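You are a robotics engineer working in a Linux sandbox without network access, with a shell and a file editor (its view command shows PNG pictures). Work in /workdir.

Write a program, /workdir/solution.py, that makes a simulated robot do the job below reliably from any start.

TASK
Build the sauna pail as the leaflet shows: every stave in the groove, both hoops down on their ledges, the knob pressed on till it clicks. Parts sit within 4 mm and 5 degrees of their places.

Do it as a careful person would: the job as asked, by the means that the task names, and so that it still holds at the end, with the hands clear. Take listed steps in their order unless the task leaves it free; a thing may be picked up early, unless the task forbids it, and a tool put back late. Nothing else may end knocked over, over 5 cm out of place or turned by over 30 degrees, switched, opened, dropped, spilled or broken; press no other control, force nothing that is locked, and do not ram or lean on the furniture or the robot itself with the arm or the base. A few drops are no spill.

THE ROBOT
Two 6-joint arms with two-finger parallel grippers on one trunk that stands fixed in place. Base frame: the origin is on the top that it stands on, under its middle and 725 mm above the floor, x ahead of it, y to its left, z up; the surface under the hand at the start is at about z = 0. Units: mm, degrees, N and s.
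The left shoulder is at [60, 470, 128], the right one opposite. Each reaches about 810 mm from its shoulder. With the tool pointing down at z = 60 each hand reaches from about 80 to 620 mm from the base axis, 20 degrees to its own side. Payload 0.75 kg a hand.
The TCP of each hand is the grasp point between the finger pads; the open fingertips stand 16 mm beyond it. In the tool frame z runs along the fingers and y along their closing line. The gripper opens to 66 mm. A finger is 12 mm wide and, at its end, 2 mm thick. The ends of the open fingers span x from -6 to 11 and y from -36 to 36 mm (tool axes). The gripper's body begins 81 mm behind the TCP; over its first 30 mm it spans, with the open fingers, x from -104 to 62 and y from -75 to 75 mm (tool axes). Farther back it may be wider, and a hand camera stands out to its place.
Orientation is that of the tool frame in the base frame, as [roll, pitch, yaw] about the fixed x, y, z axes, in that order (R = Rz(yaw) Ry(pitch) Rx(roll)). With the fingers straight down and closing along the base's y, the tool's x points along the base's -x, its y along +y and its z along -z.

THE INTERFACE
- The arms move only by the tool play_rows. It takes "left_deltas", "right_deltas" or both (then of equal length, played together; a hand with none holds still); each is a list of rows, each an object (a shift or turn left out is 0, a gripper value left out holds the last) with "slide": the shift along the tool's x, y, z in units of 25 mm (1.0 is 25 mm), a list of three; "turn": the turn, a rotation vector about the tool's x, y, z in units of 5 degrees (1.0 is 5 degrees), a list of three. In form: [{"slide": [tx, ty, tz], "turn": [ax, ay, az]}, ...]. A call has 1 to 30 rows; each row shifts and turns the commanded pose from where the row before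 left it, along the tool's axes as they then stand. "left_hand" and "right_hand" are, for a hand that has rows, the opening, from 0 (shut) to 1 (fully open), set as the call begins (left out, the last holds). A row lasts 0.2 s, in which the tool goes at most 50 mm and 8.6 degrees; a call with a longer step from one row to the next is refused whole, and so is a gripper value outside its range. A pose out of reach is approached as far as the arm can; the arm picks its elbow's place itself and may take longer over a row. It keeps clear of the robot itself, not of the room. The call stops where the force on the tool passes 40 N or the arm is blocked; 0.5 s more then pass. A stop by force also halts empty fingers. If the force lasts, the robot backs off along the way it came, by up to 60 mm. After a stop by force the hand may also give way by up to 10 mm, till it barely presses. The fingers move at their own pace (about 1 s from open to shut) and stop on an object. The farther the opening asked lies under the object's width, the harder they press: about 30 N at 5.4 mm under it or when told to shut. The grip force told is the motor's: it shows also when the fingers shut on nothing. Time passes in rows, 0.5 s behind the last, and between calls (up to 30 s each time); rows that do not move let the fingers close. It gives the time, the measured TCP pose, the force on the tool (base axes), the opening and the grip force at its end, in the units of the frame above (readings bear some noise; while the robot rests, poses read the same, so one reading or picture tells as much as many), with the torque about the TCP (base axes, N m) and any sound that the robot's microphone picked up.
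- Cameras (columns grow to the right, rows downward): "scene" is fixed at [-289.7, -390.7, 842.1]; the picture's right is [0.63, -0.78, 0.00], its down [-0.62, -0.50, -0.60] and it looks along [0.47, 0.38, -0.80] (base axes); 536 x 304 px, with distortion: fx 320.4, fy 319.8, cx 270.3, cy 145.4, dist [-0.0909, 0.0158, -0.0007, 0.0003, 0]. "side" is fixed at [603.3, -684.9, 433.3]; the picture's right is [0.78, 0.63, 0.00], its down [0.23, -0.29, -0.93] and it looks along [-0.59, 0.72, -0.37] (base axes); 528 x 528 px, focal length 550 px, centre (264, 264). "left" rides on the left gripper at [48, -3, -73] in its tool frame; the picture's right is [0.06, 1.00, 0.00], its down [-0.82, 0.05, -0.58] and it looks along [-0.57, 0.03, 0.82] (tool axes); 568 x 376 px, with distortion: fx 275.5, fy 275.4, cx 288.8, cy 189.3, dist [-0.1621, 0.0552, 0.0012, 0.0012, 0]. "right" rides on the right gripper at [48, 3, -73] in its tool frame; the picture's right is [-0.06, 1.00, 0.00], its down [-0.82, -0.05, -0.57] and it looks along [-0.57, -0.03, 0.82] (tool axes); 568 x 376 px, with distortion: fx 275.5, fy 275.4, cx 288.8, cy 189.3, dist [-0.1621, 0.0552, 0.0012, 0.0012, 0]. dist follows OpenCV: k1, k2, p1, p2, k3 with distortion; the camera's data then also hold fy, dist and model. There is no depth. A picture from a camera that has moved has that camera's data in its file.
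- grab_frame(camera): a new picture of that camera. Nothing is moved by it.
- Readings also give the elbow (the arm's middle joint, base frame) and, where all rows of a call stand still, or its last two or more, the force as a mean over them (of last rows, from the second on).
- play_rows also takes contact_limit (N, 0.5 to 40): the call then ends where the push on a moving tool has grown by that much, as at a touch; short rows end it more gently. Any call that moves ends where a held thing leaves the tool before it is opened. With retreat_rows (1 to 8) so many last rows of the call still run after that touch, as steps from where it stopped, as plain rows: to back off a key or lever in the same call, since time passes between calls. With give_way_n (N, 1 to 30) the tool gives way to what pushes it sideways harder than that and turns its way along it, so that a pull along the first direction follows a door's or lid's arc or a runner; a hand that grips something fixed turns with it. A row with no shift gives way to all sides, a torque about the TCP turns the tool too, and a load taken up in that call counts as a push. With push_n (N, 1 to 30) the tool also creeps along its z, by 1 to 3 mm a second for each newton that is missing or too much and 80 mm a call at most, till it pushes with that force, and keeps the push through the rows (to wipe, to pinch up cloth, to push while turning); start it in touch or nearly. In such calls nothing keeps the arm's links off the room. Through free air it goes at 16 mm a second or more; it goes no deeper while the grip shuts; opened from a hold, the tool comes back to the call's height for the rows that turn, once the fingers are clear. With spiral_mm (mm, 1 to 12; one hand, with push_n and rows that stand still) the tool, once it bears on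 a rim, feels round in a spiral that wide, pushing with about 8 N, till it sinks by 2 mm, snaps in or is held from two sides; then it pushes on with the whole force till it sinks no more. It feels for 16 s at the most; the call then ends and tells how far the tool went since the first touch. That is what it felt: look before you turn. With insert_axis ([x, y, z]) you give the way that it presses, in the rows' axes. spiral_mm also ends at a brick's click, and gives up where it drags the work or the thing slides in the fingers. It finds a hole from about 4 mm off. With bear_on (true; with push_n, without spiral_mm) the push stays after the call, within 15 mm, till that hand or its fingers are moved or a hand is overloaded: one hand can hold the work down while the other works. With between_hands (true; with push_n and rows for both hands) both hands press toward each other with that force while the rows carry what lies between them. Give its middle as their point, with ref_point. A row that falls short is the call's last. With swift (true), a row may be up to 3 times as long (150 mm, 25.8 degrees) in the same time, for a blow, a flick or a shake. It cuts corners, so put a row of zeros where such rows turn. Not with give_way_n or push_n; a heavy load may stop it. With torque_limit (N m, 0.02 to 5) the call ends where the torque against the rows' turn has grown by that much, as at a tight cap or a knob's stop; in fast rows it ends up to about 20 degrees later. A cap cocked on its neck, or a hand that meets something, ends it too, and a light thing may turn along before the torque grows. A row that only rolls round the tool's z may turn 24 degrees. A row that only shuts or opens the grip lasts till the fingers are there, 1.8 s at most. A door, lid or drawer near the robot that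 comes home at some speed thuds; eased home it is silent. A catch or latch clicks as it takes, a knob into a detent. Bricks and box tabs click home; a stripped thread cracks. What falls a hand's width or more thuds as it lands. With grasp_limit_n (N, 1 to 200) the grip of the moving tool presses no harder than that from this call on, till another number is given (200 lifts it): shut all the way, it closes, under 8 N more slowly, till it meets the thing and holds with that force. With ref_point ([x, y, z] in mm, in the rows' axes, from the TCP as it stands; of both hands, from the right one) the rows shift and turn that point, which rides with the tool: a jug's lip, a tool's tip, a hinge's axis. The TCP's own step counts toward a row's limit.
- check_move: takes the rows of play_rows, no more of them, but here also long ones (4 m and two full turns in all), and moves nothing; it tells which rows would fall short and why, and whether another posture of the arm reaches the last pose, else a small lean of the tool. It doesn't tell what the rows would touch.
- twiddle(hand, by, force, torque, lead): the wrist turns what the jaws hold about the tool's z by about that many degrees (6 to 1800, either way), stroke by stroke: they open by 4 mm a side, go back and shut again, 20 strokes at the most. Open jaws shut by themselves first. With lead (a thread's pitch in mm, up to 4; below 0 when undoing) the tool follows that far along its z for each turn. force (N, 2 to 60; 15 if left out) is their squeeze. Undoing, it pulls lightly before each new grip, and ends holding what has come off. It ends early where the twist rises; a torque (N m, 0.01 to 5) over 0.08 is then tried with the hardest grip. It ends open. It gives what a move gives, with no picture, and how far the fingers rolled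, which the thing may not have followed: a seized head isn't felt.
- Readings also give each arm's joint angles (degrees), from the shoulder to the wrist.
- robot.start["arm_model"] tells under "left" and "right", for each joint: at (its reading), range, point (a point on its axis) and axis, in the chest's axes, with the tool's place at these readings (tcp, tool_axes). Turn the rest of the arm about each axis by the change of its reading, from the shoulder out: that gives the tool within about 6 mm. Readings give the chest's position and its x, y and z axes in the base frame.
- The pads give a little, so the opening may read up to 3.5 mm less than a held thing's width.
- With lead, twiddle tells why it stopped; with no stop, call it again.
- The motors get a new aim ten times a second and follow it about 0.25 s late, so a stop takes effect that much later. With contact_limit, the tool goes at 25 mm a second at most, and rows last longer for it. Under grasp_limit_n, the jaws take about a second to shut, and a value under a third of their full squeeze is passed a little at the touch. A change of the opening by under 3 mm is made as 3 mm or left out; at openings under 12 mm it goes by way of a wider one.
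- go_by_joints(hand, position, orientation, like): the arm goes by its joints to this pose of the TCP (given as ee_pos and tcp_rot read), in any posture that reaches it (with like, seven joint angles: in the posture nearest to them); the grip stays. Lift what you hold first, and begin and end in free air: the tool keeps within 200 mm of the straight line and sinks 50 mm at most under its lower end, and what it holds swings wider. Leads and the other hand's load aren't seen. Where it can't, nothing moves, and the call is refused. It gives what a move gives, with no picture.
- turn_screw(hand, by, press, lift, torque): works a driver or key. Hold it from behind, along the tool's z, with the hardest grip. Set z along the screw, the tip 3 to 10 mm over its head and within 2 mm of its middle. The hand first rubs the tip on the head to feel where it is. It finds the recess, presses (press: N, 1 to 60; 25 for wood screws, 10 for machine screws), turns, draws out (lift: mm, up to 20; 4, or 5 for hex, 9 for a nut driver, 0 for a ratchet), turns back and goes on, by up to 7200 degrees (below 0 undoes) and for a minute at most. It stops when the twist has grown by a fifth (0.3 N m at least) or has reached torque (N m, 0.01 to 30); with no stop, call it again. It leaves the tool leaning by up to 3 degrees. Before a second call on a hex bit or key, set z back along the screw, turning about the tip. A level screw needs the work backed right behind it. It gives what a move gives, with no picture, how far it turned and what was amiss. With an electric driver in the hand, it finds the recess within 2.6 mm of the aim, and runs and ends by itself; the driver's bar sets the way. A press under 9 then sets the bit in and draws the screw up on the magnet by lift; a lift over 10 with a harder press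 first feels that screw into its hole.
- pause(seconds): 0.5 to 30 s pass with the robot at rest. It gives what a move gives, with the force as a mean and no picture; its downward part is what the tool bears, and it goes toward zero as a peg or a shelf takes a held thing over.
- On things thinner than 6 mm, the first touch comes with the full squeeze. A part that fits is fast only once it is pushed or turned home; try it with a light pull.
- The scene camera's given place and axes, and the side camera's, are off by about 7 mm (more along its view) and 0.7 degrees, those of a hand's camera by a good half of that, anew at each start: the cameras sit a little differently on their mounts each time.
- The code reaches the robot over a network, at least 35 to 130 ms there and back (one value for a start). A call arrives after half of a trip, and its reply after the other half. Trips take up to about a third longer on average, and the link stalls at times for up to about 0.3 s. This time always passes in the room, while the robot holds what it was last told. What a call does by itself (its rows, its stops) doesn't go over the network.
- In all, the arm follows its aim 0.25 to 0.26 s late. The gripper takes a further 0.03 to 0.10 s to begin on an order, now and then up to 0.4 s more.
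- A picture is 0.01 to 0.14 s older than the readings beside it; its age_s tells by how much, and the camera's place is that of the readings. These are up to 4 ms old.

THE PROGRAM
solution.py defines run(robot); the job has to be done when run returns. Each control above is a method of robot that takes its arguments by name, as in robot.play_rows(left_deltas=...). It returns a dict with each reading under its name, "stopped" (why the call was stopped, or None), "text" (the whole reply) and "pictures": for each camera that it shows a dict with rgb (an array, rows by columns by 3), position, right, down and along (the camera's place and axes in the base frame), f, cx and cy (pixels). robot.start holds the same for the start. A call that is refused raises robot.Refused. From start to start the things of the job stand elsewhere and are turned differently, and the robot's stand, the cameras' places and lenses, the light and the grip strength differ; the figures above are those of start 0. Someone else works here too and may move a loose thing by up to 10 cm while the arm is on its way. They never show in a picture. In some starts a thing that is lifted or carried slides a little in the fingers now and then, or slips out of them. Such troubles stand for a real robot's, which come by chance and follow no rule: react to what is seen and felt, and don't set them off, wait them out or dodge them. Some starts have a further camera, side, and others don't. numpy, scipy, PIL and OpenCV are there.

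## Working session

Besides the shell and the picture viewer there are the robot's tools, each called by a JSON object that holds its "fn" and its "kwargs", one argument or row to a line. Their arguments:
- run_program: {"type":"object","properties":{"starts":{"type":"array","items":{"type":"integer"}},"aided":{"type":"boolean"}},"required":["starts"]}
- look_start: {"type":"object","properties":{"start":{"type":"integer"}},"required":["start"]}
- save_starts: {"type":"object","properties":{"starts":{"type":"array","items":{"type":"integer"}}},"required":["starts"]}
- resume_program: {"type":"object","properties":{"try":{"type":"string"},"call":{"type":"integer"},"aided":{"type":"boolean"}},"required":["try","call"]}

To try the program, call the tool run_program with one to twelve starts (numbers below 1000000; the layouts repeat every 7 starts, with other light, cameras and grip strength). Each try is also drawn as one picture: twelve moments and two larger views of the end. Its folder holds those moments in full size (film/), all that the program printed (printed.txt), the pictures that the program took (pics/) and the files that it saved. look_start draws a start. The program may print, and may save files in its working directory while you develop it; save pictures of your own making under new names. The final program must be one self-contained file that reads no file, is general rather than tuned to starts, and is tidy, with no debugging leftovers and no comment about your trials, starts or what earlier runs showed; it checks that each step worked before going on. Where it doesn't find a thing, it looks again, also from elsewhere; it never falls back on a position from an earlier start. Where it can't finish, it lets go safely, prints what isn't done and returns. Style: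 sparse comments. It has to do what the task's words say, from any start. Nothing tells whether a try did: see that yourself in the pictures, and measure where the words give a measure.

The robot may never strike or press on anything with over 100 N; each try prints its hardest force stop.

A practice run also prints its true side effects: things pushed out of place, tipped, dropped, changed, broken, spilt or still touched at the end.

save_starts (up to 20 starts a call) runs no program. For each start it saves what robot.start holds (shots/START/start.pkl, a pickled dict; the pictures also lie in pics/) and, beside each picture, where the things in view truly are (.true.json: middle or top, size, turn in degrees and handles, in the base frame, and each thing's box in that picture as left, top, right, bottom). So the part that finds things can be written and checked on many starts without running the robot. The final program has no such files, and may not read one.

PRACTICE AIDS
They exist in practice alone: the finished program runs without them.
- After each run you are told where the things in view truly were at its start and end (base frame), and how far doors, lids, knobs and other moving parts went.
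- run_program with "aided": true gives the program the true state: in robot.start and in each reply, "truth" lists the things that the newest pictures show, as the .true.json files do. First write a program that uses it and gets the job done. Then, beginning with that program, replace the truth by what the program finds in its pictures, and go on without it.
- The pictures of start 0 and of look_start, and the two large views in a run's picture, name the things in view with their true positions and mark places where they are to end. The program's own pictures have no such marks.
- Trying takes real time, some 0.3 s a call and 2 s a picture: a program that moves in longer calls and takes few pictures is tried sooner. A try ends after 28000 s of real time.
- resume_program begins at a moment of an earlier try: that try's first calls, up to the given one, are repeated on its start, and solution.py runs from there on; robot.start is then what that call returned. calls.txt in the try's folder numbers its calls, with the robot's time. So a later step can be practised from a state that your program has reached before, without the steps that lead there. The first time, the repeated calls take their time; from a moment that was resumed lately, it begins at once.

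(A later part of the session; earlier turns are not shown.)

```bash
cd /workdir; ls; ls dev dev/src runs; cat dev/src/00_head.py; cat dev/src/10_arm.py; cat dev/src/20_view.py; cat dev/build.py
```

```text
dev
pics
runs
shots
solution.py
start0
dev:
a1.py
a2.py
a3.py
a4.py
a5.py
a6.py
base0.py
base1.py
build.py
crop.py
g1.py
kin.py
lib.py
mont.py
plot.py
src
vis1.py
x1.py

dev/src:
00_head.py
10_arm.py
20_view.py

runs:
002_start3
003_start0
004_start0
004_start2
005_start0
005_start13
006_start3
007_start0
007_start13
008_start0
"""Builds the sauna pail: handle stave, eleven staves, copper hoop, black hoop, knob."""
import pickle  #DBG

import cv2
import numpy as np
from scipy.ndimage import map_coordinates
from scipy.optimize import least_squares
from scipy.spatial.transform import Rotation

np.set_printoptions(precision=2, suppress=True, linewidth=200)  #DBG
LOG = []  #DBG
NOTES = []  #DBG
def note(*a): NOTES.append(' '.join('%.2f' % x if isinstance(x, float) else str(x) for x in a))  #DBG


class Trouble(Exception):
    """A step that did not work."""


# ---------------------------------------------------------------- geometry

UP = np.array([0., 0., 1.])
DOWN = np.diag([-1., 1., -1.])


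def vec(*a):
    return np.array(a, float)


def norm(v):
    return float(np.linalg.norm(v))


def unit(v):
    return v / np.linalg.norm(v, axis=-1, keepdims=True)


def heading(a):
    return vec(np.cos(np.radians(a)), np.sin(np.radians(a)), 0)


def bearing(v):
    return float(np.degrees(np.arctan2(v[1], v[0])))


def wrap(a, period=360.):
    return (a + period / 2) % period - period / 2


def rot_x(a):
    c, s = np.cos(np.radians(a)), np.sin(np.radians(a))
    return np.array([[1, 0, 0], [0, c, -s], [0, s, c]])


def rot_y(a):
    c, s = np.cos(np.radians(a)), np.sin(np.radians(a))
    return np.array([[c, 0, s], [0, 1, 0], [-s, 0, c]])


def rot_z(a):
    c, s = np.cos(np.radians(a)), np.sin(np.radians(a))
    return np.array([[c, -s, 0], [s, c, 0], [0, 0, 1]])


def rot_of(v):
    return cv2.Rodrigues(np.radians(np.asarray(v, float)))[0]


def turn_of(R):
    return np.degrees(Rotation.from_matrix(R).as_rotvec())


class Pose:
    def __init__(self, p=(0, 0, 0), R=np.eye(3)):
        self.p, self.R = np.array(p, float), R

    def __matmul__(self, other):
        return Pose(self(other.p), self.R @ other.R)

    def __call__(self, points):
        return np.asarray(points) @ self.R.T + self.p

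    def inv(self):
        return Pose(-self.R.T @ self.p, self.R.T)

    def shifted(self, d):
        return Pose(self.p + d, self.R)

    def nudged(self, x):
        """Shifted by x[:3] and turned by x[3:], both in its own axes."""
        return self @ Pose(x[:3], rot_of(x[3:6]))

    def towards(self, other, t):
        return Pose(self.p + t * (other.p - self.p), self.R @ rot_of(t * turn_of(self.R.T @ other.R)))

    def gap(self, other):
        return norm(other.p - self.p), norm(turn_of(self.R.T @ other.R))


def standing(x, y, z, yaw):
    return Pose((x, y, z), rot_z(yaw))


# ---------------------------------------------------------------- arms

UPPER_ARM, FOREARM, HAND = vec(59.55, 0, 300), 300., 199.8
JOINT_LOW = vec(-60, -100, 26, -170, 5, -171)
JOINT_HIGH = vec(76.0, 66, 174, 170, 122, 171)  # farther in, the waist meets the robot's body
FULL_OPEN = 66.


class Arm:
    """One arm. Poses are true ones: the joint readings plus the calibrated offsets."""

    def __init__(self, robot, name):
        self.robot, self.name = robot, name
        self.side = 1 if name == 'left' else -1
        start = robot.start
        self.shoulder = vec(*start['arm_model'][name]['point'][1]) + vec(*start['chest position'])
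        self.offsets = np.zeros(6)
        self.opening = FULL_OPEN
        self.read(start)
        self.command = self.reading
        self.stated_mount = self.reading.inv() @ picture_pose(start['pictures'][name])
        self.mount = self.stated_mount

    def forward(self, q, jacobian=False):
        s = -self.side
        waist = rot_z(s * q[0])
        elbow = self.shoulder + waist @ rot_y(q[1]) @ UPPER_ARM
        fore = waist @ rot_y(q[1] + q[2])
        wrist = elbow + FOREARM * fore[:, 2]
        hand = fore @ rot_z(s * q[3]) @ rot_y(q[4])
        pose = Pose(wrist + HAND * hand[:, 2], hand @ rot_z(s * q[5]))
        if not jacobian:
            return pose
        axes = np.array([s * UP, waist[:, 1], waist[:, 1], s * fore[:, 2], hand[:, 1], s * hand[:, 2]])
        levers = pose.p - np.array([self.shoulder, self.shoulder, elbow, wrist, wrist, wrist])
        return pose, np.vstack([np.radians(np.cross(axes, levers)).T, axes.T])

    def inverse(self, pose):
        s = -self.side
        w = pose.p - HAND * pose.R[:, 2] - self.shoulder
        upper, lean = norm(UPPER_ARM), np.degrees(np.arctan2(UPPER_ARM[0], UPPER_ARM[2]))
        bend = np.arccos(np.clip((w @ w - upper ** 2 - FOREARM ** 2) / (2 * upper * FOREARM), -1, 1))
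        shoulder = np.degrees(np.arctan2(norm(w[:2]), w[2])
                              - np.arctan2(FOREARM * np.sin(bend), upper + FOREARM * np.cos(bend))) - lean
        elbow = np.degrees(bend) + lean
        M = (rot_z(bearing(w)) @ rot_y(shoulder + elbow)).T @ pose.R
        return vec(s * bearing(w), shoulder, elbow, s * bearing(M[:2, 2]),
                   np.degrees(np.arccos(np.clip(M[2, 2], -1, 1))), s * bearing((-M[2, 0], M[2, 1])))

    def joints_for(self, pose):
        return self.inverse(pose) - self.offsets

    def slack(self, pose):
        """Degrees left to the nearest joint limit; below 0 where the pose is out of reach."""
        q = self.joints_for(pose)
        return float(min((q - JOINT_LOW).min(), (JOINT_HIGH - q).min()))

    @property
    def pose(self):
        return self.forward(self.q + self.offsets)

    def read(self, reply):
        key = self.name + '_'
        self.reply = reply
        self.reading = Pose(reply[key + 'ee_pos'],
                            Rotation.from_euler('xyz', reply[key + 'tcp_rot'], degrees=True).as_matrix())
        self.width = reply[key + 'width']
        q = vec(*reply[key + 'joint angles'])[[0, 1, 3, 4, 5, 6]]
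        pose, J = self.forward(q, True)
        miss = np.r_[self.reading.p - pose.p, turn_of(self.reading.R @ pose.R.T), np.zeros(6)]
        weight = np.r_[[.5] * 3, [1.] * 9]
        self.q = q + np.linalg.lstsq(np.vstack([J, np.eye(6)]) * weight[:, None], miss * weight, rcond=None)[0]

    @staticmethod
    def lags(q):
        """How far friction and weight leave each joint from its command, moving up and moving down in angle."""
        load = np.sin(np.radians(q[1] + 11))
        return vec(-.14, .55 * load - .1, .15, -.1, -.28, -.18), vec(.15, 1.4 * load + 1.55, .8, .11, .05, .17)

    def commands_for(self, path):
        """Commanded poses that make the joints follow the path in spite of their friction."""
        held = self.inverse(self.command)
        rising, falling = self.lags(self.q)
        lag = np.clip(self.q - held, rising - .3, falling + .3)
        at, commands = self.q, []
        for i, q in enumerate(path):
            step = q - at
            rising, falling = self.lags(q)
            lag = np.where(step > .04, rising, np.where(step < -.04, falling, lag))
            if i == 0 and abs(at - lag - held).max() > .8:
                commands.append(at - lag)
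            at = np.where(abs(step) > .04, q, at)
            commands.append(at - lag)
        return [self.forward(np.minimum(q, JOINT_HIGH + .5)) for q in commands]

    def rows_to(self, commands):
        rows, last = [], self.command
        for goal in commands:
            shift, turn = last.gap(goal)
            parts, begin = int(max(shift / 48, turn / 8.3)) + 1, last
            for i in range(1, parts + 1):
                step = begin.towards(goal, i / parts)
                delta = last.inv() @ step
                rows.append(({'slide': (delta.p / 25).tolist(), 'turn': (turn_of(delta.R) / 5).tolist()}, step))
                last = step
        return rows

    def take(self, reply, command):
        """Takes in a reply. Returns whether the rows ran to their end."""
        self.read(reply)
        short = any(line.startswith(self.name + ' hand out of reach') for line in reply['text'].split('\n'))
        done = not (reply['stopped'] or short)
        self.command = command if done else self.reading
        LOG.append(dict(kind='move', h=self.name, q=self.q, rep={k: v for k, v in reply.items() if k not in ('pictures', 'truth')}, cmd=(command.p, command.R)))  #DBG
        if not done: note('   !!', self.name, [l for l in reply['text'].split('\n') if 'stopped' in l or 'reach' in l])  #DBG
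        return done

    def send(self, commands, rest=1, opening=None, **options):
        rows = self.rows_to(commands + [commands[-1]] * rest)
        if opening is not None:
            self.opening = opening
        options[self.name + '_hand'] = self.opening / FULL_OPEN
        for i in range(0, len(rows), 30):
            part = rows[i:i + 30]
            reply = self.robot.play_rows(**{self.name + '_deltas': [row for row, _ in part]}, **options)
            if not self.take(reply, part[-1][1]):
                return False
        return True

    def line_path(self, goals, step):
        last, path = self.pose, []
        for goal in goals:
            shift, turn = last.gap(goal)
            n = int(max(shift / step, turn / min(7., step / 2))) + 1
            path += [self.joints_for(last.towards(goal, i / n)) for i in range(1, n + 1)]
            last = goal
        return path

    def line(self, *goals, step=20., **options):
        """Straight through the goals."""
        return self.send(self.commands_for(self.line_path(goals, step)), **options)

    def swing(self, *goals, step=35., **options):
        """Through the goals by the joints, for long turns."""
        last, path = self.q, []
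        for goal in goals:
            q = self.joints_for(goal)
            samples = [self.forward(last + t * (q - last)) for t in np.linspace(0, 1, 9)]
            shift, turn = np.max([a.gap(b) for a, b in zip(samples, samples[1:])], axis=0) * 8
            n = int(max(shift / step, turn / 7.5)) + 1
            path += [last + (q - last) * i / n for i in range(1, n + 1)]
            last = q
        return self.send(self.commands_for(path), **options)

    def grip(self, opening, rest=5, **options):
        self.send([self.command], rest=rest, opening=opening, **options)
        return self.width

    def settle(self, goal, point=(0, 0, 0), within=.5, turn=.7, tries=6):
        """Corrects until the point, given in the tool's frame, is where the goal has it."""
        want = self.joints_for(goal)
        for i in range(tries + 1):
            miss = (goal(point) - self.pose(point)) * vec(1, 1, .4)
            note('     settle', i, goal(point) - self.pose(point), want - self.q)  #DBG
            if i == tries or (norm(miss) < within and self.pose.gap(goal)[1] < turn):
                return norm(miss)
            held, step = self.inverse(self.command), want - self.q
            rising, falling = self.lags(self.q)
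            loose = np.where(step > 0, self.q - held - rising, falling - self.q + held)
            extra = np.sign(step) * np.where(loose > .25, loose - .15, .02)
            self.send([self.forward(held + np.where(abs(step) > .04, step + extra, 0))])

    def look(self):
        picture = self.robot.grab_frame(camera=self.name)['pictures'][self.name]
        view = View(picture)
        view.arm, view.width = self, self.width
        view.q = self.inverse(view.pose @ self.stated_mount.inv())
        view.pose = self.forward(view.q + self.offsets) @ self.mount
        LOG.append(dict(kind='pic', h=self.name, pic=picture, q=view.q, width=self.width, pose=(view.pose.p, view.pose.R), off=self.offsets, mount=(self.mount.p, self.mount.R), smount=(self.stated_mount.p, self.stated_mount.R), n=len(NOTES)))  #DBG
        note('   pic', len(LOG) - 1, self.name)  #DBG
        return view


# ---------------------------------------------------------------- pictures

def picture_pose(picture):
    axes = np.array([picture['right'], picture['down'], picture['along']], float).T
    return Pose(picture['position'], Rotation.from_matrix(axes).as_matrix())


def sample(image, uv):
    return map_coordinates(image, [uv[..., 1], uv[..., 0]], order=1, mode='nearest')


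class View:
    def __init__(self, picture):
        self.rgb = np.asarray(picture['rgb'], np.float32)
        self.pose = picture_pose(picture)
        self.focal = vec(picture['f'], picture.get('fy', picture['f']))
        self.middle = vec(picture['cx'], picture['cy'])
        self.dist = vec(*picture.get('dist', [0] * 5))
        self.size = vec(self.rgb.shape[1], self.rgb.shape[0])
        self.smooth = cv2.GaussianBlur(self.rgb, (0, 0), .7)
        self.arm = None

    def project(self, points, pose=None):
        pose = pose or self.pose
        c = (np.asarray(points) - pose.p) @ pose.R
        z = np.maximum(c[..., 2], 1.)
        x, y = c[..., 0] / z, c[..., 1] / z
        r = np.minimum(x * x + y * y, 3.)
        k1, k2, p1, p2, k3 = self.dist
        d = 1 + r * (k1 + r * (k2 + r * k3))
        return self.middle + self.focal * np.stack([x * d + 2 * p1 * x * y + p2 * (r + 2 * x * x),
                                                    y * d + p1 * (r + 2 * y * y) + 2 * p2 * x * y], -1)

    def inside(self, uv, margin=3):
        return np.all((uv > margin) & (uv < self.size - 1 - margin), axis=-1)

    def colours(self, uv):
        return np.stack([sample(self.smooth[..., k], uv) for k in range(3)], -1)
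import sys,glob,re
final='final' in sys.argv
extra=[a for a in sys.argv[1:] if a.endswith('.py')]
files=[f for f in sorted(glob.glob('/workdir/dev/src/*.py')) if not (extra and f.endswith('90_run.py'))]
s=''.join(open(f).read() for f in files)
open('/workdir/dev/lib.py','w').write(s)
s+=''.join(open(f).read() for f in extra)
if final:
    s=''.join(l for l in s.splitlines(True) if not l.rstrip().endswith('#DBG'))
    s=re.sub(r'\n{4,}','\n\n\n',s)
else:
    s+='''

_run = run
def run(robot):
    import traceback
    try:
        _run(robot)
    except Exception:
        traceback.print_exc(); note(traceback.format_exc())
    finally:
        pickle.dump(LOG, open('log.pkl', 'wb')); open('notes.txt', 'w').write('\\n'.join(NOTES) + '\\n')
'''
open('/workdir/solution.py','w').write(s)
```

```bash
cd /workdir; cat dev/x1.py; cat dev/a1.py; cat dev/vis1.py; cat dev/a2.py; cat dev/mont.py dev/crop.py dev/plot.py
```

```text
def things(robot,name):
    t=robot.start['truth']; t=t['things'] if isinstance(t,dict) else t
    return [x for x in t if x['name']==name]
def aim(cam,target,roll,arm):
    z=unit(np.array(target,float)-cam); x=unit(np.cross(z,UP))*-1; y=np.cross(z,x)
    return Pose(cam,np.c_[x,y,z]@rot_z(roll))@arm.mount.inv()
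def run(robot):
    L,R=Arm(robot,'left'),Arm(robot,'right')
    L.offsets=vec(-.89,.86,-.88,-.15,2.91,-7.7); L.mount=L.stated_mount@Pose((0,0,0),rot_of((-.41,.2,.1))); L.mount=L.mount.shifted(L.mount.R@vec(1.2,.1,-3.9))
    R.offsets=vec(-1.84,-.48,.85,3.12,1.61,-.3); R.mount=R.stated_mount.shifted(R.stated_mount.R@vec(-4.6,1,6))
    L.swing(Pose((250,200,290),DOWN)); R.swing(Pose((250,-200,260),DOWN))
    rng=np.random.default_rng(0)
    R.swing(Pose((200,-60,200),DOWN))
    for i in range(14):
        g=Pose((rng.uniform(180,270),rng.uniform(-70,20),rng.uniform(130,170)),rot_z(rng.uniform(-40,40))@DOWN)
        R.swing(g.shifted(vec(0,0,15))); R.line(g,step=8); note('target',g.p); R.settle(g,(0,0,110),within=.3,turn=.5)
        for k in range(2):
            g=g.shifted(rng.uniform(-2,2,3)*[1,1,0]); note('small'); R.settle(g,(0,0,110),within=.3,turn=.5)
    for w in [66,50,30,10,0]: R.grip(w); R.look()
    s=[t for t in things(robot,'stave') if t['centre'][1]<0][0]
    g=Pose((*s['centre'][:2],134),rot_z(s['yaw']+90)@DOWN)
    R.swing(Pose((220,-100,220),DOWN),g.shifted(vec(-60,0,70)),opening=66); R.look()
    R.line(g.shifted(vec(-20,0,40))); R.look()
    R.line(g.shifted(vec(0,0,30)),opening=36); R.settle(g.shifted(vec(0,0,30))); R.look()
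    R.line(g,step=8); R.look(); note('w',R.grip(0)); R.look()
    R.line(g.shifted(vec(0,0,40)),step=8); R.look(); R.line(g.shifted(vec(0,0,130))); R.look()
    c=vec(230,-110,215)
    R.line(Pose((230,-110,264),DOWN)); R.line(Pose(c,DOWN)); R.look()
    T=rot_x(65)
    def rp(yaw,d=0): return Pose(vec(230,-48,215)+d*vec(0,.906,-.42),T@rot_z(yaw)@DOWN)
    R.swing(Pose((230,-80,240),DOWN),rp(0))
    L.swing(Pose((243,130,285),DOWN)); L.line(Pose((243,45,265),DOWN),rest=2)
    for yaw in [0,30,60,90,120,150,170]:
        note(R.slack(rp(yaw)),R.slack(rp(-yaw)))
    for yaw in [0,-30,-60,-90,-120,-150,-180]:
        if R.slack(rp(yaw))>0: R.swing(rp(yaw),rest=2); L.look(); R.look()
    R.swing(rp(-90))
    L.line(Pose((243,110,240),rot_x(-25)@DOWN),rest=2); L.look()
    R.swing(rp(0),rest=2); L.look()
import sys,pickle; sys.path.insert(0,'/workdir/dev')
from vis1 import *
def fit(cam,c,yaw,a=76,z=28):
    g=cv2.GaussianBlur(cam.rgb.astype(np.float32)[...,1],(0,0),.7)
    P,T=polygon(c,yaw,a,z)
    uv,n=normals(cam,P,T)
    m=(g>140)&(cam.rgb[...,0].astype(int)-cam.rgb[...,2]>20)
    m=cv2.GaussianBlur(m.astype(np.float32),(0,0),3)
    best=max(((samp(m,uv-n*6+[dx,dy])-samp(m,uv+n*6+[dx,dy])).mean(),dx,dy) for dx in range(-45,46,3) for dy in range(-45,46,3))
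    p=cam.p.copy(); R=cam.R@rmat(np.degrees([best[2]/cam.f,-best[1]/cam.f,0]))
    for w in [12,8,4,2,2]:
        uv,n=normals(cam,P,T,p,R); d,b,i,o=search(g,uv,n,w)
        r=cv2.GaussianBlur(cam.rgb.astype(np.float32),(0,0),1)
        out=np.stack([samp(r[...,k],uv+n*(d+3)[:,None]) for k in range(3)],1)
        k=(b>25)&(i>120)&(uv[:,0]>3)&(uv[:,0]<564)&(uv[:,1]>3)&(uv[:,1]<372)&(out[:,0]-out[:,2]>4)
        if k.sum()<25: return None
        m_=(uv+n*d[:,None])[k]
        f=lambda x: np.r_[((cam.proj(P[k],p+x[:3],rmat(x[3:])@R)-m_)*n[k]).sum(1),(p+x[:3]-cam.p)/100,rvec(rmat(x[3:])@R@cam.R.T)/20]
        s=least_squares(f,np.zeros(6),loss='cauchy',f_scale=w/5,x_scale=[1,1,1,.2,.2,.2]); p=p+s.x[:3]; R=rmat(s.x[3:])@R
    return p,R,P[k],m_,n[k],s.fun[:-6]
if __name__=='__main__':
  for run in sys.argv[1:]:
    L=pickle.load(open(run+'/log.pkl','rb')); out=[];ims=[]
    for e in L:
        if e['kind']!='pic': continue
        t=[x for x in (e['truth']['things'] if isinstance(e['truth'],dict) else e['truth']) if x['name']=='pail bottom']
        if not t: continue
        cam=Cam(e['pic']); r=fit(cam,t[0]['centre'],t[0]['yaw'])
        if r is None: print('fail');continue
        p,R=r[:2]; q=joints(e['rep'],e['h'])
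        print(e['h'],q.round(0),'n',len(r[2]),'rms %.2f'%np.sqrt(np.median(r[5]**2)),'dp',p-cam.p,'dR',rvec(R@cam.R.T))
        out.append(dict(e=e,fit=r,c=t[0]['centre'],yaw=t[0]['yaw']))
        im=cv2.resize(cam.rgb,None,fx=3,fy=3,interpolation=cv2.INTER_CUBIC)
        for X in [polygon(t[0]['centre'],t[0]['yaw'],76,28)[0],circle(t[0]['centre'],95,32)[0]]:
            for u in cam.proj(X,p,R): cv2.circle(im,tuple((u*3+1).round().astype(int).tolist()),1,(0,0,255),-1)
        ims.append(im)
    pickle.dump(out,open(run+'/fits.pkl','wb'))
    cv2.imwrite('/workdir/pics/m.png',np.vstack([ims[1],ims[8]])[:,300:1400,::-1])
import numpy as np, cv2
from scipy.optimize import least_squares
from scipy.ndimage import map_coordinates
from base1 import *
class Cam:
    def __init__(s,pic):
        s.rgb=np.asarray(pic['rgb']); s.f=pic['f']; s.fy=pic.get('fy',s.f); s.cx=pic['cx']; s.cy=pic['cy']
        s.k=np.array(pic.get('dist',np.zeros(5)),float)
        s.p=np.array(pic['position'],float); s.R=Rot.from_matrix(np.array([pic['right'],pic['down'],pic['along']],float).T).as_matrix()
    def proj(s,X,p=None,R=None):
        p=s.p if p is None else p; R=s.R if R is None else R
        c=(np.asarray(X,float)-p)@R; z=np.maximum(c[...,2],1); x=c[...,0]/z; y=c[...,1]/z; r=np.minimum(x*x+y*y,3); k=s.k
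        d=1+r*(k[0]+r*(k[1]+r*k[4]))
        return np.stack([s.cx+s.f*(x*d+2*k[2]*x*y+k[3]*(r+2*x*x)), s.cy+s.fy*(y*d+k[2]*(r+2*y*y)+2*k[3]*x*y)],-1)
    def ray(s,uv,R=None):
        R=s.R if R is None else R
        K=np.array([[s.f,0,s.cx],[0,s.fy,s.cy],[0,0,1]])
        n=cv2.undistortPointsIter(np.asarray(uv,float).reshape(-1,1,2),K,s.k,None,None,(3,30,1e-9)).reshape(-1,2)
        return np.c_[n,np.ones(len(n))]@R.T
    def onz(s,uv,z):
        d=s.ray(uv); return s.p+d*((z-s.p[2])/d[:,2])[:,None]
def samp(img,uv): return map_coordinates(img,[uv[...,1],uv[...,0]],order=1,mode='nearest')
def polygon(c,yaw,a,z,n=8):
    P=[];N=[]
    for k in range(12):
        t=np.radians(yaw+30*k); r=np.array([np.cos(t),np.sin(t),0]); u=np.array([-r[1],r[0],0])
        for s in np.linspace(-.8,.8,n): P.append([c[0],c[1],z]+r*a+u*s*a*np.tan(np.radians(15))); N.append(u)
    return np.array(P),np.array(N)
def circle(c,r,z,n=90):
    t=np.arange(n)*2*np.pi/n
    return np.c_[c[0]+r*np.cos(t),c[1]+r*np.sin(t),np.full(n,z)],np.c_[-np.sin(t),np.cos(t),0*t]
def normals(cam,P,T,p=None,R=None):
    uv=cam.proj(P,p,R); t=cam.proj(P+T*.5,p,R)-uv; t/=np.linalg.norm(t,axis=1)[:,None]+1e-9
    return uv,np.c_[-t[:,1],t[:,0]]
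def search(img,uv,n,w,sign=1):
    s=np.arange(-w-1,w+1.01,.5); pr=samp(img,uv[:,None]+n[:,None]*s[None,:,None])
    g=(pr[:,:-4]-pr[:,4:])*sign; i=np.clip(g.argmax(1),1,g.shape[1]-2); j=np.arange(len(i))
    a,b,c=g[j,i-1],g[j,i],g[j,i+1]; den=np.minimum(a-2*b+c,-1e-6); d=s[i+2]+.5*np.clip(.5*(a-c)/den,-1,1)
    return d,b,samp(img,uv+n*(d-3)[:,None]),samp(img,uv+n*(d+3)[:,None])
import sys,pickle; sys.path.insert(0,'/workdir/dev')
from vis1 import *
def tau(h,rep):
    q=joints(rep,h); p,R,P,A=fk(h,q,True); F=np.array(rep[h+'_force']);T=np.array(rep[h+'_ft_torque'])
    return np.array([A[i]@(np.cross((p-P[i])/1000,F)+T) for i in range(6)])
def grav(h,q):
    p,R,P,A=fk(h,q,True)
    m=[(1,.5*(P[1]+P[2]),.8),(2,.4*P[2]+.6*P[3],.75),(4,P[3]+R[:,2]*90,.8)]
    return np.array([sum(A[i]@np.cross((c-P[i])/1000,[0,0,-9.81*w]) for j,c,w in m if j>=i or (j==4 and i<5)) for i in range(6)])
for run in sys.argv[1:]:
  F=pickle.load(open(run+'/fits.pkl','rb'))
  for h in ['left','right']:
    D=[f for f in F if f['e']['h']==h]
    Q=np.array([joints(f['e']['rep'],h) for f in D]); G=np.array([grav(h,q) for q in Q]); T=np.array([tau(h,f['e']['rep']) for f in D])
    cams=[Cam(f['e']['pic']) for f in D]
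    rel=[]
    for f,c,q in zip(D,cams,Q):
        p,R=pose(f['e']['rep'],h); p2,R2=fk(h,q); rel.append(np.r_[R.T@(c.p-p),rvec(R.T@c.R),p2-p,rvec(R2@R.T)])
    rel=np.array(rel); print(h,'mount',rel.mean(0),rel.std(0))
    mp=rel.mean(0)[:3]; mR=rmat(rel.mean(0)[3:6])
    for mode in ['off','off+g','off+g+t','off+g+t+base']:
        def res(x):
            out=[]
            for f,q,g,t in zip(D,Q,G,T):
                p,R=fk(h,q+x[:6]+x[12:18]*g*('g' in mode)+x[18:24]*np.tanh(t/np.array([1,1,1,.1,.1,.05]))*('t' in mode))
                cp=p+R@(mp+x[6:9]); cR=R@mR@rmat(x[9:12])
                if 'base' in mode:
                    B=rmat([x[28],x[29],0]); sh=np.array([60,470*SIDE[h],0]); cp=sh+B@(cp-sh)+x[25:28]; cR=B@cR
                c=np.array([*f['c'][:2],28.]); fp=c+(f['fit'][0]-c)*(1+x[24]/100)
                out.append(np.r_[cR.T@(c-cp)-f['fit'][1].T@(c-fp), 3*rvec(cR@f['fit'][1].T)])
            return np.r_[np.ravel(out),x*.03]
        s=least_squares(res,np.zeros(30)); r=s.fun[:-30].reshape(-1,6)/[1,1,1,3,3,3]
        print(' ',mode,'rms',r.std(0),'off',s.x[:6],'mount',s.x[6:12]); 
        if 'g' in mode: print('       g',s.x[12:18],'t',s.x[18:24],'sc',s.x[24:])
import sys
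from PIL import Image, ImageDraw
def mont(files, out, cols=3, scale=1, rot=False):
    ims=[Image.open(f).convert('RGB') for f in files]
    if rot: ims=[i.rotate(180) for i in ims]
    if scale!=1: ims=[i.resize((int(i.width*scale),int(i.height*scale)),Image.LANCZOS) for i in ims]
    W=max(i.width for i in ims);H=max(i.height for i in ims)
    o=Image.new('RGB',(W*min(cols,len(ims)),H*((len(ims)+cols-1)//cols)))
    for k,i in enumerate(ims):
        ImageDraw.Draw(i).text((3,3),files[k].split('/')[-1],fill=(255,255,0))
        o.paste(i,((k%cols)*W,(k//cols)*H))
    o.save(out)
if __name__=='__main__':
    import argparse
    a=argparse.ArgumentParser();a.add_argument('files',nargs='+');a.add_argument('-o',default='/workdir/pics/m.png');a.add_argument('-c',type=int,default=3);a.add_argument('-s',type=float,default=1);a.add_argument('-r',action='store_true')
    a=a.parse_args();mont(a.files,a.o,a.c,a.s,a.r)
import sys,cv2,numpy as np
def crop(im,x0,y0,x1,y1,s,grid=True,gamma=1):
    c=cv2.resize(im[y0:y1,x0:x1],None,fx=s,fy=s,interpolation=cv2.INTER_CUBIC)
    if gamma!=1: c=(255*(c/255.)**gamma).astype(np.uint8)
    if grid:
        for x in range(-(-x0//20)*20,x1,20): X=int((x-x0+.5)*s); cv2.line(c,(X,0),(X,8),(0,0,255)); cv2.putText(c,str(x),(X-10,20),0,.35,(0,0,255))
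        for y in range(-(-y0//20)*20,y1,20): Y=int((y-y0+.5)*s); cv2.line(c,(0,Y),(8,Y),(0,0,255)); cv2.putText(c,str(y),(10,Y+4),0,.35,(0,0,255))
    return c
def stack(ims,cols):
    H=max(i.shape[0] for i in ims);W=max(i.shape[1] for i in ims); o=np.zeros((H*-(-len(ims)//cols),W*cols,3),np.uint8)
    for k,i in enumerate(ims): o[k//cols*H:k//cols*H+i.shape[0],k%cols*W:k%cols*W+i.shape[1]]=i
    return o
import numpy as np, cv2
def scatter(panels,out='/workdir/pics/m.png',cols=6,w=280,h=200):
    rows=(len(panels)+cols-1)//cols; im=np.full((rows*h,cols*w,3),255,np.uint8)
    for k,p in enumerate(panels):
        t,x,y=p[:3]; c=p[3] if len(p)>3 else np.zeros(len(x)); ox,oy=k%cols*w,k//cols*h
        x=np.asarray(x,float);y=np.asarray(y,float);c=np.asarray(c,float)
        cc=cv2.applyColorMap((255*(c-c.min())/(np.ptp(c)+1e-9)).astype(np.uint8)[:,None],cv2.COLORMAP_JET)[:,0]
        X=lambda v:int(ox+10+(w-20)*(v-x.min())/(np.ptp(x)+1e-9));Y=lambda v:int(oy+h-15-(h-35)*(v-y.min())/(np.ptp(y)+1e-9))
        cv2.rectangle(im,(ox,oy),(ox+w-1,oy+h-1),(200,200,200))
        if y.min()<0<y.max(): cv2.line(im,(ox,Y(0)),(ox+w,Y(0)),(200,200,200))
        if x.min()<0<x.max(): cv2.line(im,(X(0),oy),(X(0),oy+h),(200,200,200))
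        for a,b,d in zip(x,y,cc): cv2.circle(im,(X(a),Y(b)),2,d.tolist(),-1)
        cv2.putText(im,'%s y %.2f..%.2f'%(t,y.min(),y.max()),(ox+3,oy+12),0,.42,(0,0,0));cv2.putText(im,'x %.2f..%.2f'%(x.min(),x.max()),(ox+3,oy+h-3),0,.4,(0,0,0))
    cv2.imwrite(out,im)
```

View /workdir/start0/pics/000_scene.png

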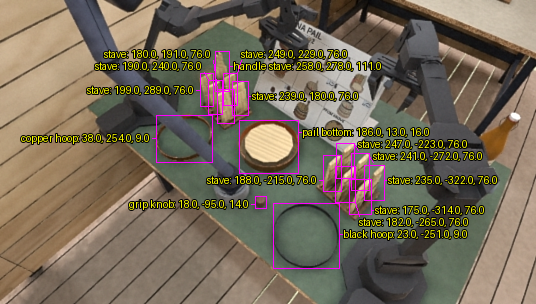

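```bash
cd /workdir; ls runs/008_start0/pics | tr '\n' ' '; python3 dev/mont.py start0/pics/000_left.png start0/pics/000_right.png start0/pics/000_side.png runs/008_start0/pics/3{20,23,3,4}*_right.png -c 3; python3 - <<'E'
import json,pickle
t=json.load(open('/workdir/shots/0/pics/'+sorted(f for f in __import__('os').listdir('/workdir/shots/0/pics') if 'scene' in f and 'true' in f)[0]))
print(json.dumps(t)[:3000])
E
```

```text
000_left.json 000_left.png 000_right.json 000_right.png 000_scene.json 000_scene.png 000_side.json 000_side.png 309_right.json 309_right.png 311_right.json 311_right.png 314_right.json 314_right.png 316_right.json 316_right.png 318_right.json 318_right.png 320_right.json 320_right.png 322_right.json 322_right.png 331_right.json 331_right.png 333_right.json 333_right.png 335_right.json 335_right.png 337_right.json 337_right.png 339_right.json 339_right.png 342_right.json 342_right.png 348_left.json 348_left.png 349_right.json 349_right.png 351_left.json 351_left.png 352_right.json 352_right.png 354_left.json 354_left.png 355_right.json 355_right.png 357_left.json 357_left.png 358_right.json 358_right.png 360_left.json 360_left.png 361_right.json 361_right.png 363_left.json 363_left.png 364_right.json 364_right.png 366_left.json 366_left.png 367_right.json 367_right.png 371_left.json 371_left.png 373_left.json 373_left.png {"time_s": 0.0, "things": [{"name": "pail bottom", "centre": [186.0, 13.0, 16.0], "size": [190.0, 190.0, 32.0], "yaw": -77.0, "tilt": 0, "foot_top_z": [0.0, 32.0], "box": [239, 120, 298, 173]}, {"name": "handle stave", "centre": [258.0, 278.0, 111.0], "size": [16.0, 47.0, 197.0], "yaw": -101.0, "tilt": 0, "foot_top_z": [12.0, 209.0], "box": [215, 51, 229, 91]}, {"name": "stave", "centre": [249.0, 229.0, 76.0], "size": [16.0, 47.0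, 128.0], "yaw": -101.0, "tilt": 0, "foot_top_z": [12.0, 140.0], "box": [223, 73, 237, 105]}, {"name": "stave", "centre": [239.0, 180.0, 76.0], "size": [16.0, 47.0, 128.0], "yaw": -101.0, "tilt": 0, "foot_top_z": [12.0, 140.0], "box": [232, 81, 248, 115]}, {"name": "stave", "centre": [199.0, 289.0, 76.0], "size": [16.0, 47.0, 128.0], "yaw": -101.0, "tilt": 0, "foot_top_z": [12.0, 140.0], "box": [200, 73, 213, 106]}, {"name": "stave", "centre": [190.0, 240.0, 76.0], "size": [16.0, 47.0, 128.0], "yaw": -101.0, "tilt": 0, "foot_top_z": [12.0, 140.0], "box": [208, 80, 222, 114]}, {"name": "stave", "centre": [180.0, 191.0, 76.0], "size": [16.0, 47.0, 128.0], "yaw": -101.0, "tilt": 0, "foot_top_z": [12.0, 140.0], "box": [217, 89, 234, 123]}, {"name": "stave", "centre": [247.0, -223.0, 76.0], "size": [16.0, 47.0, 128.0], "yaw": -97.0, "tilt": 0, "foot_top_z": [12.0, 140.0], "box": [336, 143, 354, 178]}, {"name": "stave", "centre": [241.0, -272.0, 76.0], "size": [16.0, 47.0, 128.0], "yaw": -97.0, "tilt": 0, "foot_top_z": [12.0, 140.0], "box": [351, 153, 369, 190]}, {"name": "stave", "centre": [235.0, -322.0, 76.0], "size": [16.0, 47.0, 128.0], "yaw": -97.0, "tilt": 0, "foot_top_z": [12.0, 140.0], "box": [364, 165, 384, 200]}, {"name": "stave", "centre": [188.0, -215.0, 76.0], "size": [16.0, 47.0, 128.0], "yaw": -97.0, "tilt": 0, "foot_top_z": [12.0, 140.0], "box": [323, 155, 341, 191]}, {"name": "stave", "centre": [182.0, -265.0, 76.0], "size": [16.0, 47.0, 128.0], "yaw": -97.0, "tilt": 0, "foot_top_z": [12.0, 140.0], "box": [335, 166, 355, 202]}, {"name": "stave", "centre": [175.0, -314.0, 76.0], "size": [16.0, 47.0, 128.0], "yaw": -97.0, "tilt": 0, "foot_top_z": [12.0, 140.0], "box": [349, 179, 371, 214]}, {"name": "copper hoop", "centre": [38.0, 254.0, 9.0], "size": [183.0, 183.0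, 18.0], "yaw": -89.0, "tilt": 0, "foot_top_z": [0.0, 18.0], "box": [156, 115, 212, 162]}, {"name": "black hoop", "centre": [23.0, -251.0, 9.0], "size": [177.0, 177.0, 18.0], "yaw": -84.0, "tilt": 0, "foot_top_z": [0.0, 18.0], "box": [273, 203, 339, 268]}, {"name": "grip knob", "centre": [18.0, -95.0, 14.0], "size": [31.0, 31.0, 28.0], "yaw": -94.0, "tilt": 0, "foot_top_z": [0.0, 28.0], "box": [255, 196, 266, 208]}]}Traceback (most recent call last):
  File "/workdir/dev/mont.py", line 16, in <module>
    a=a.parse_args();mont(a.files,a.o,a.c,a.s,a.r)
                     ~~~~^^^^^^^^^^^^^^^^^^^^^^^^^
  File "/workdir/dev/mont.py", line 4, in mont
    ims=[Image.open(f).convert('RGB') for f in files]
         ~~~~~~~~~~^^^
    fp = builtins.open(filename, "rb")
FileNotFoundError: [Errno 2] No such file or directory: 'runs/008_start0/pics/323*_right.png'
```

View /workdir/pics/m.png

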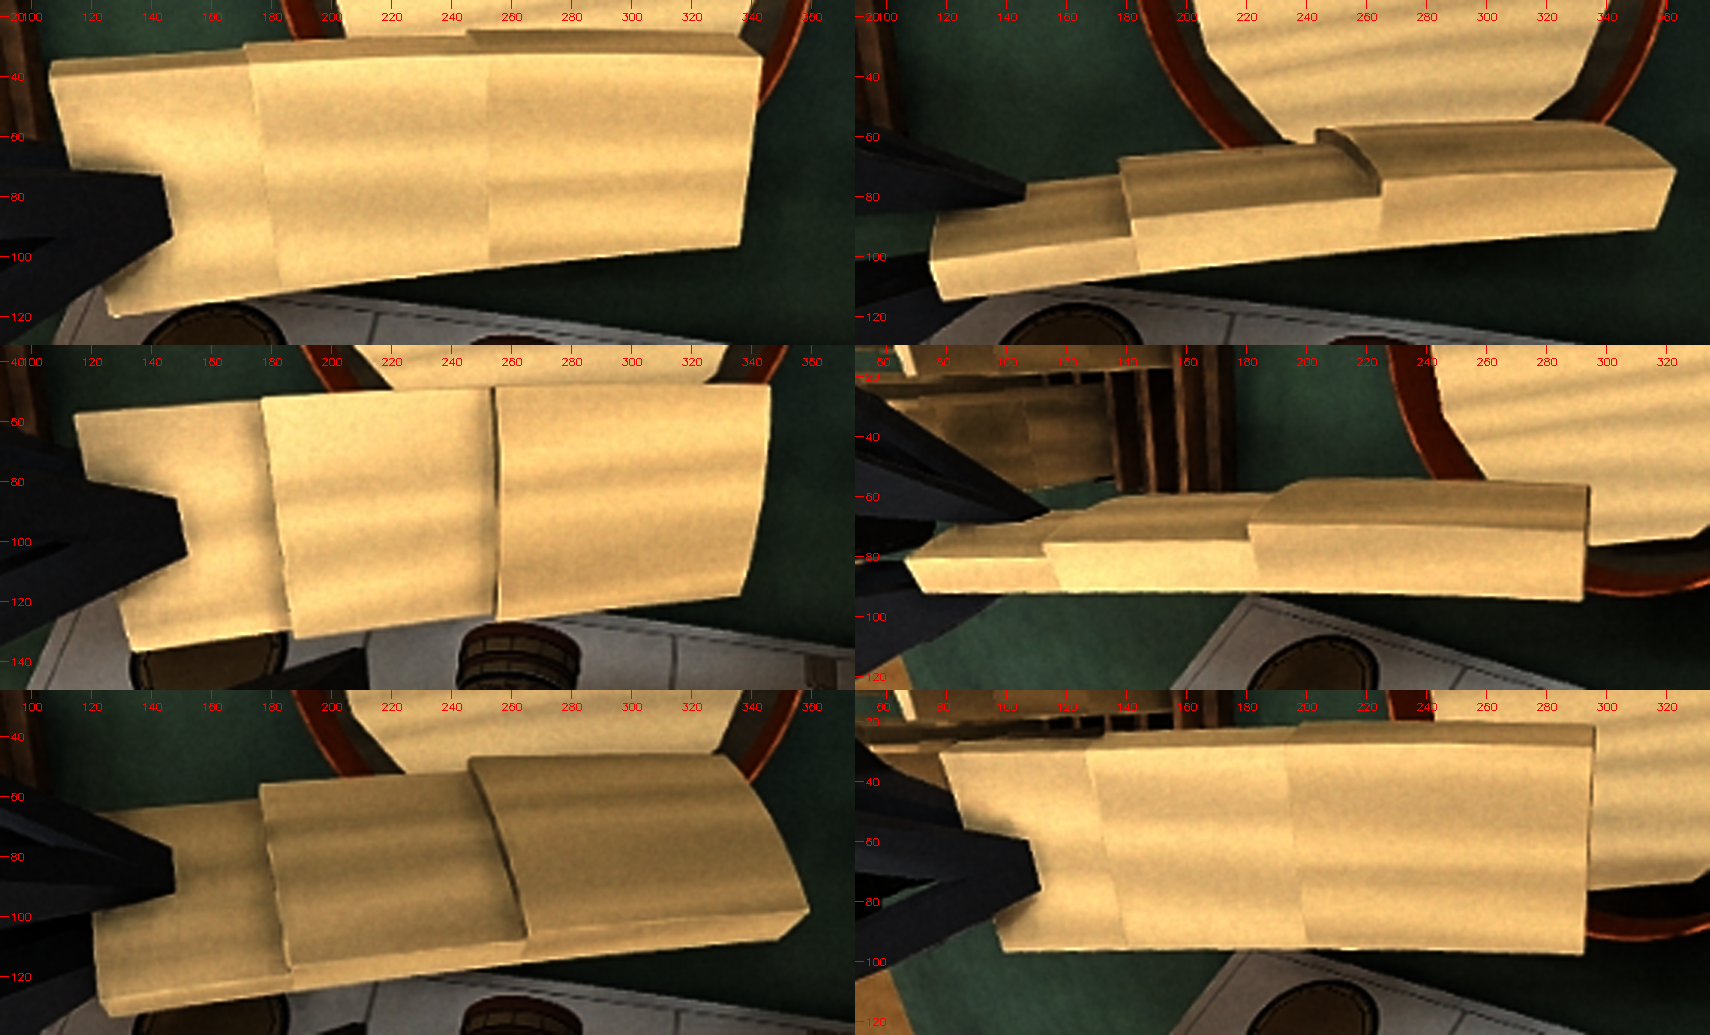

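```bash
cd /workdir; python3 dev/mont.py start0/pics/000_left.png start0/pics/000_right.png start0/pics/000_scene.png runs/008_start0/pics/{309,318,320,322,331,335,337,339,342}_right.png -c 3
```

```text
(no output)
```

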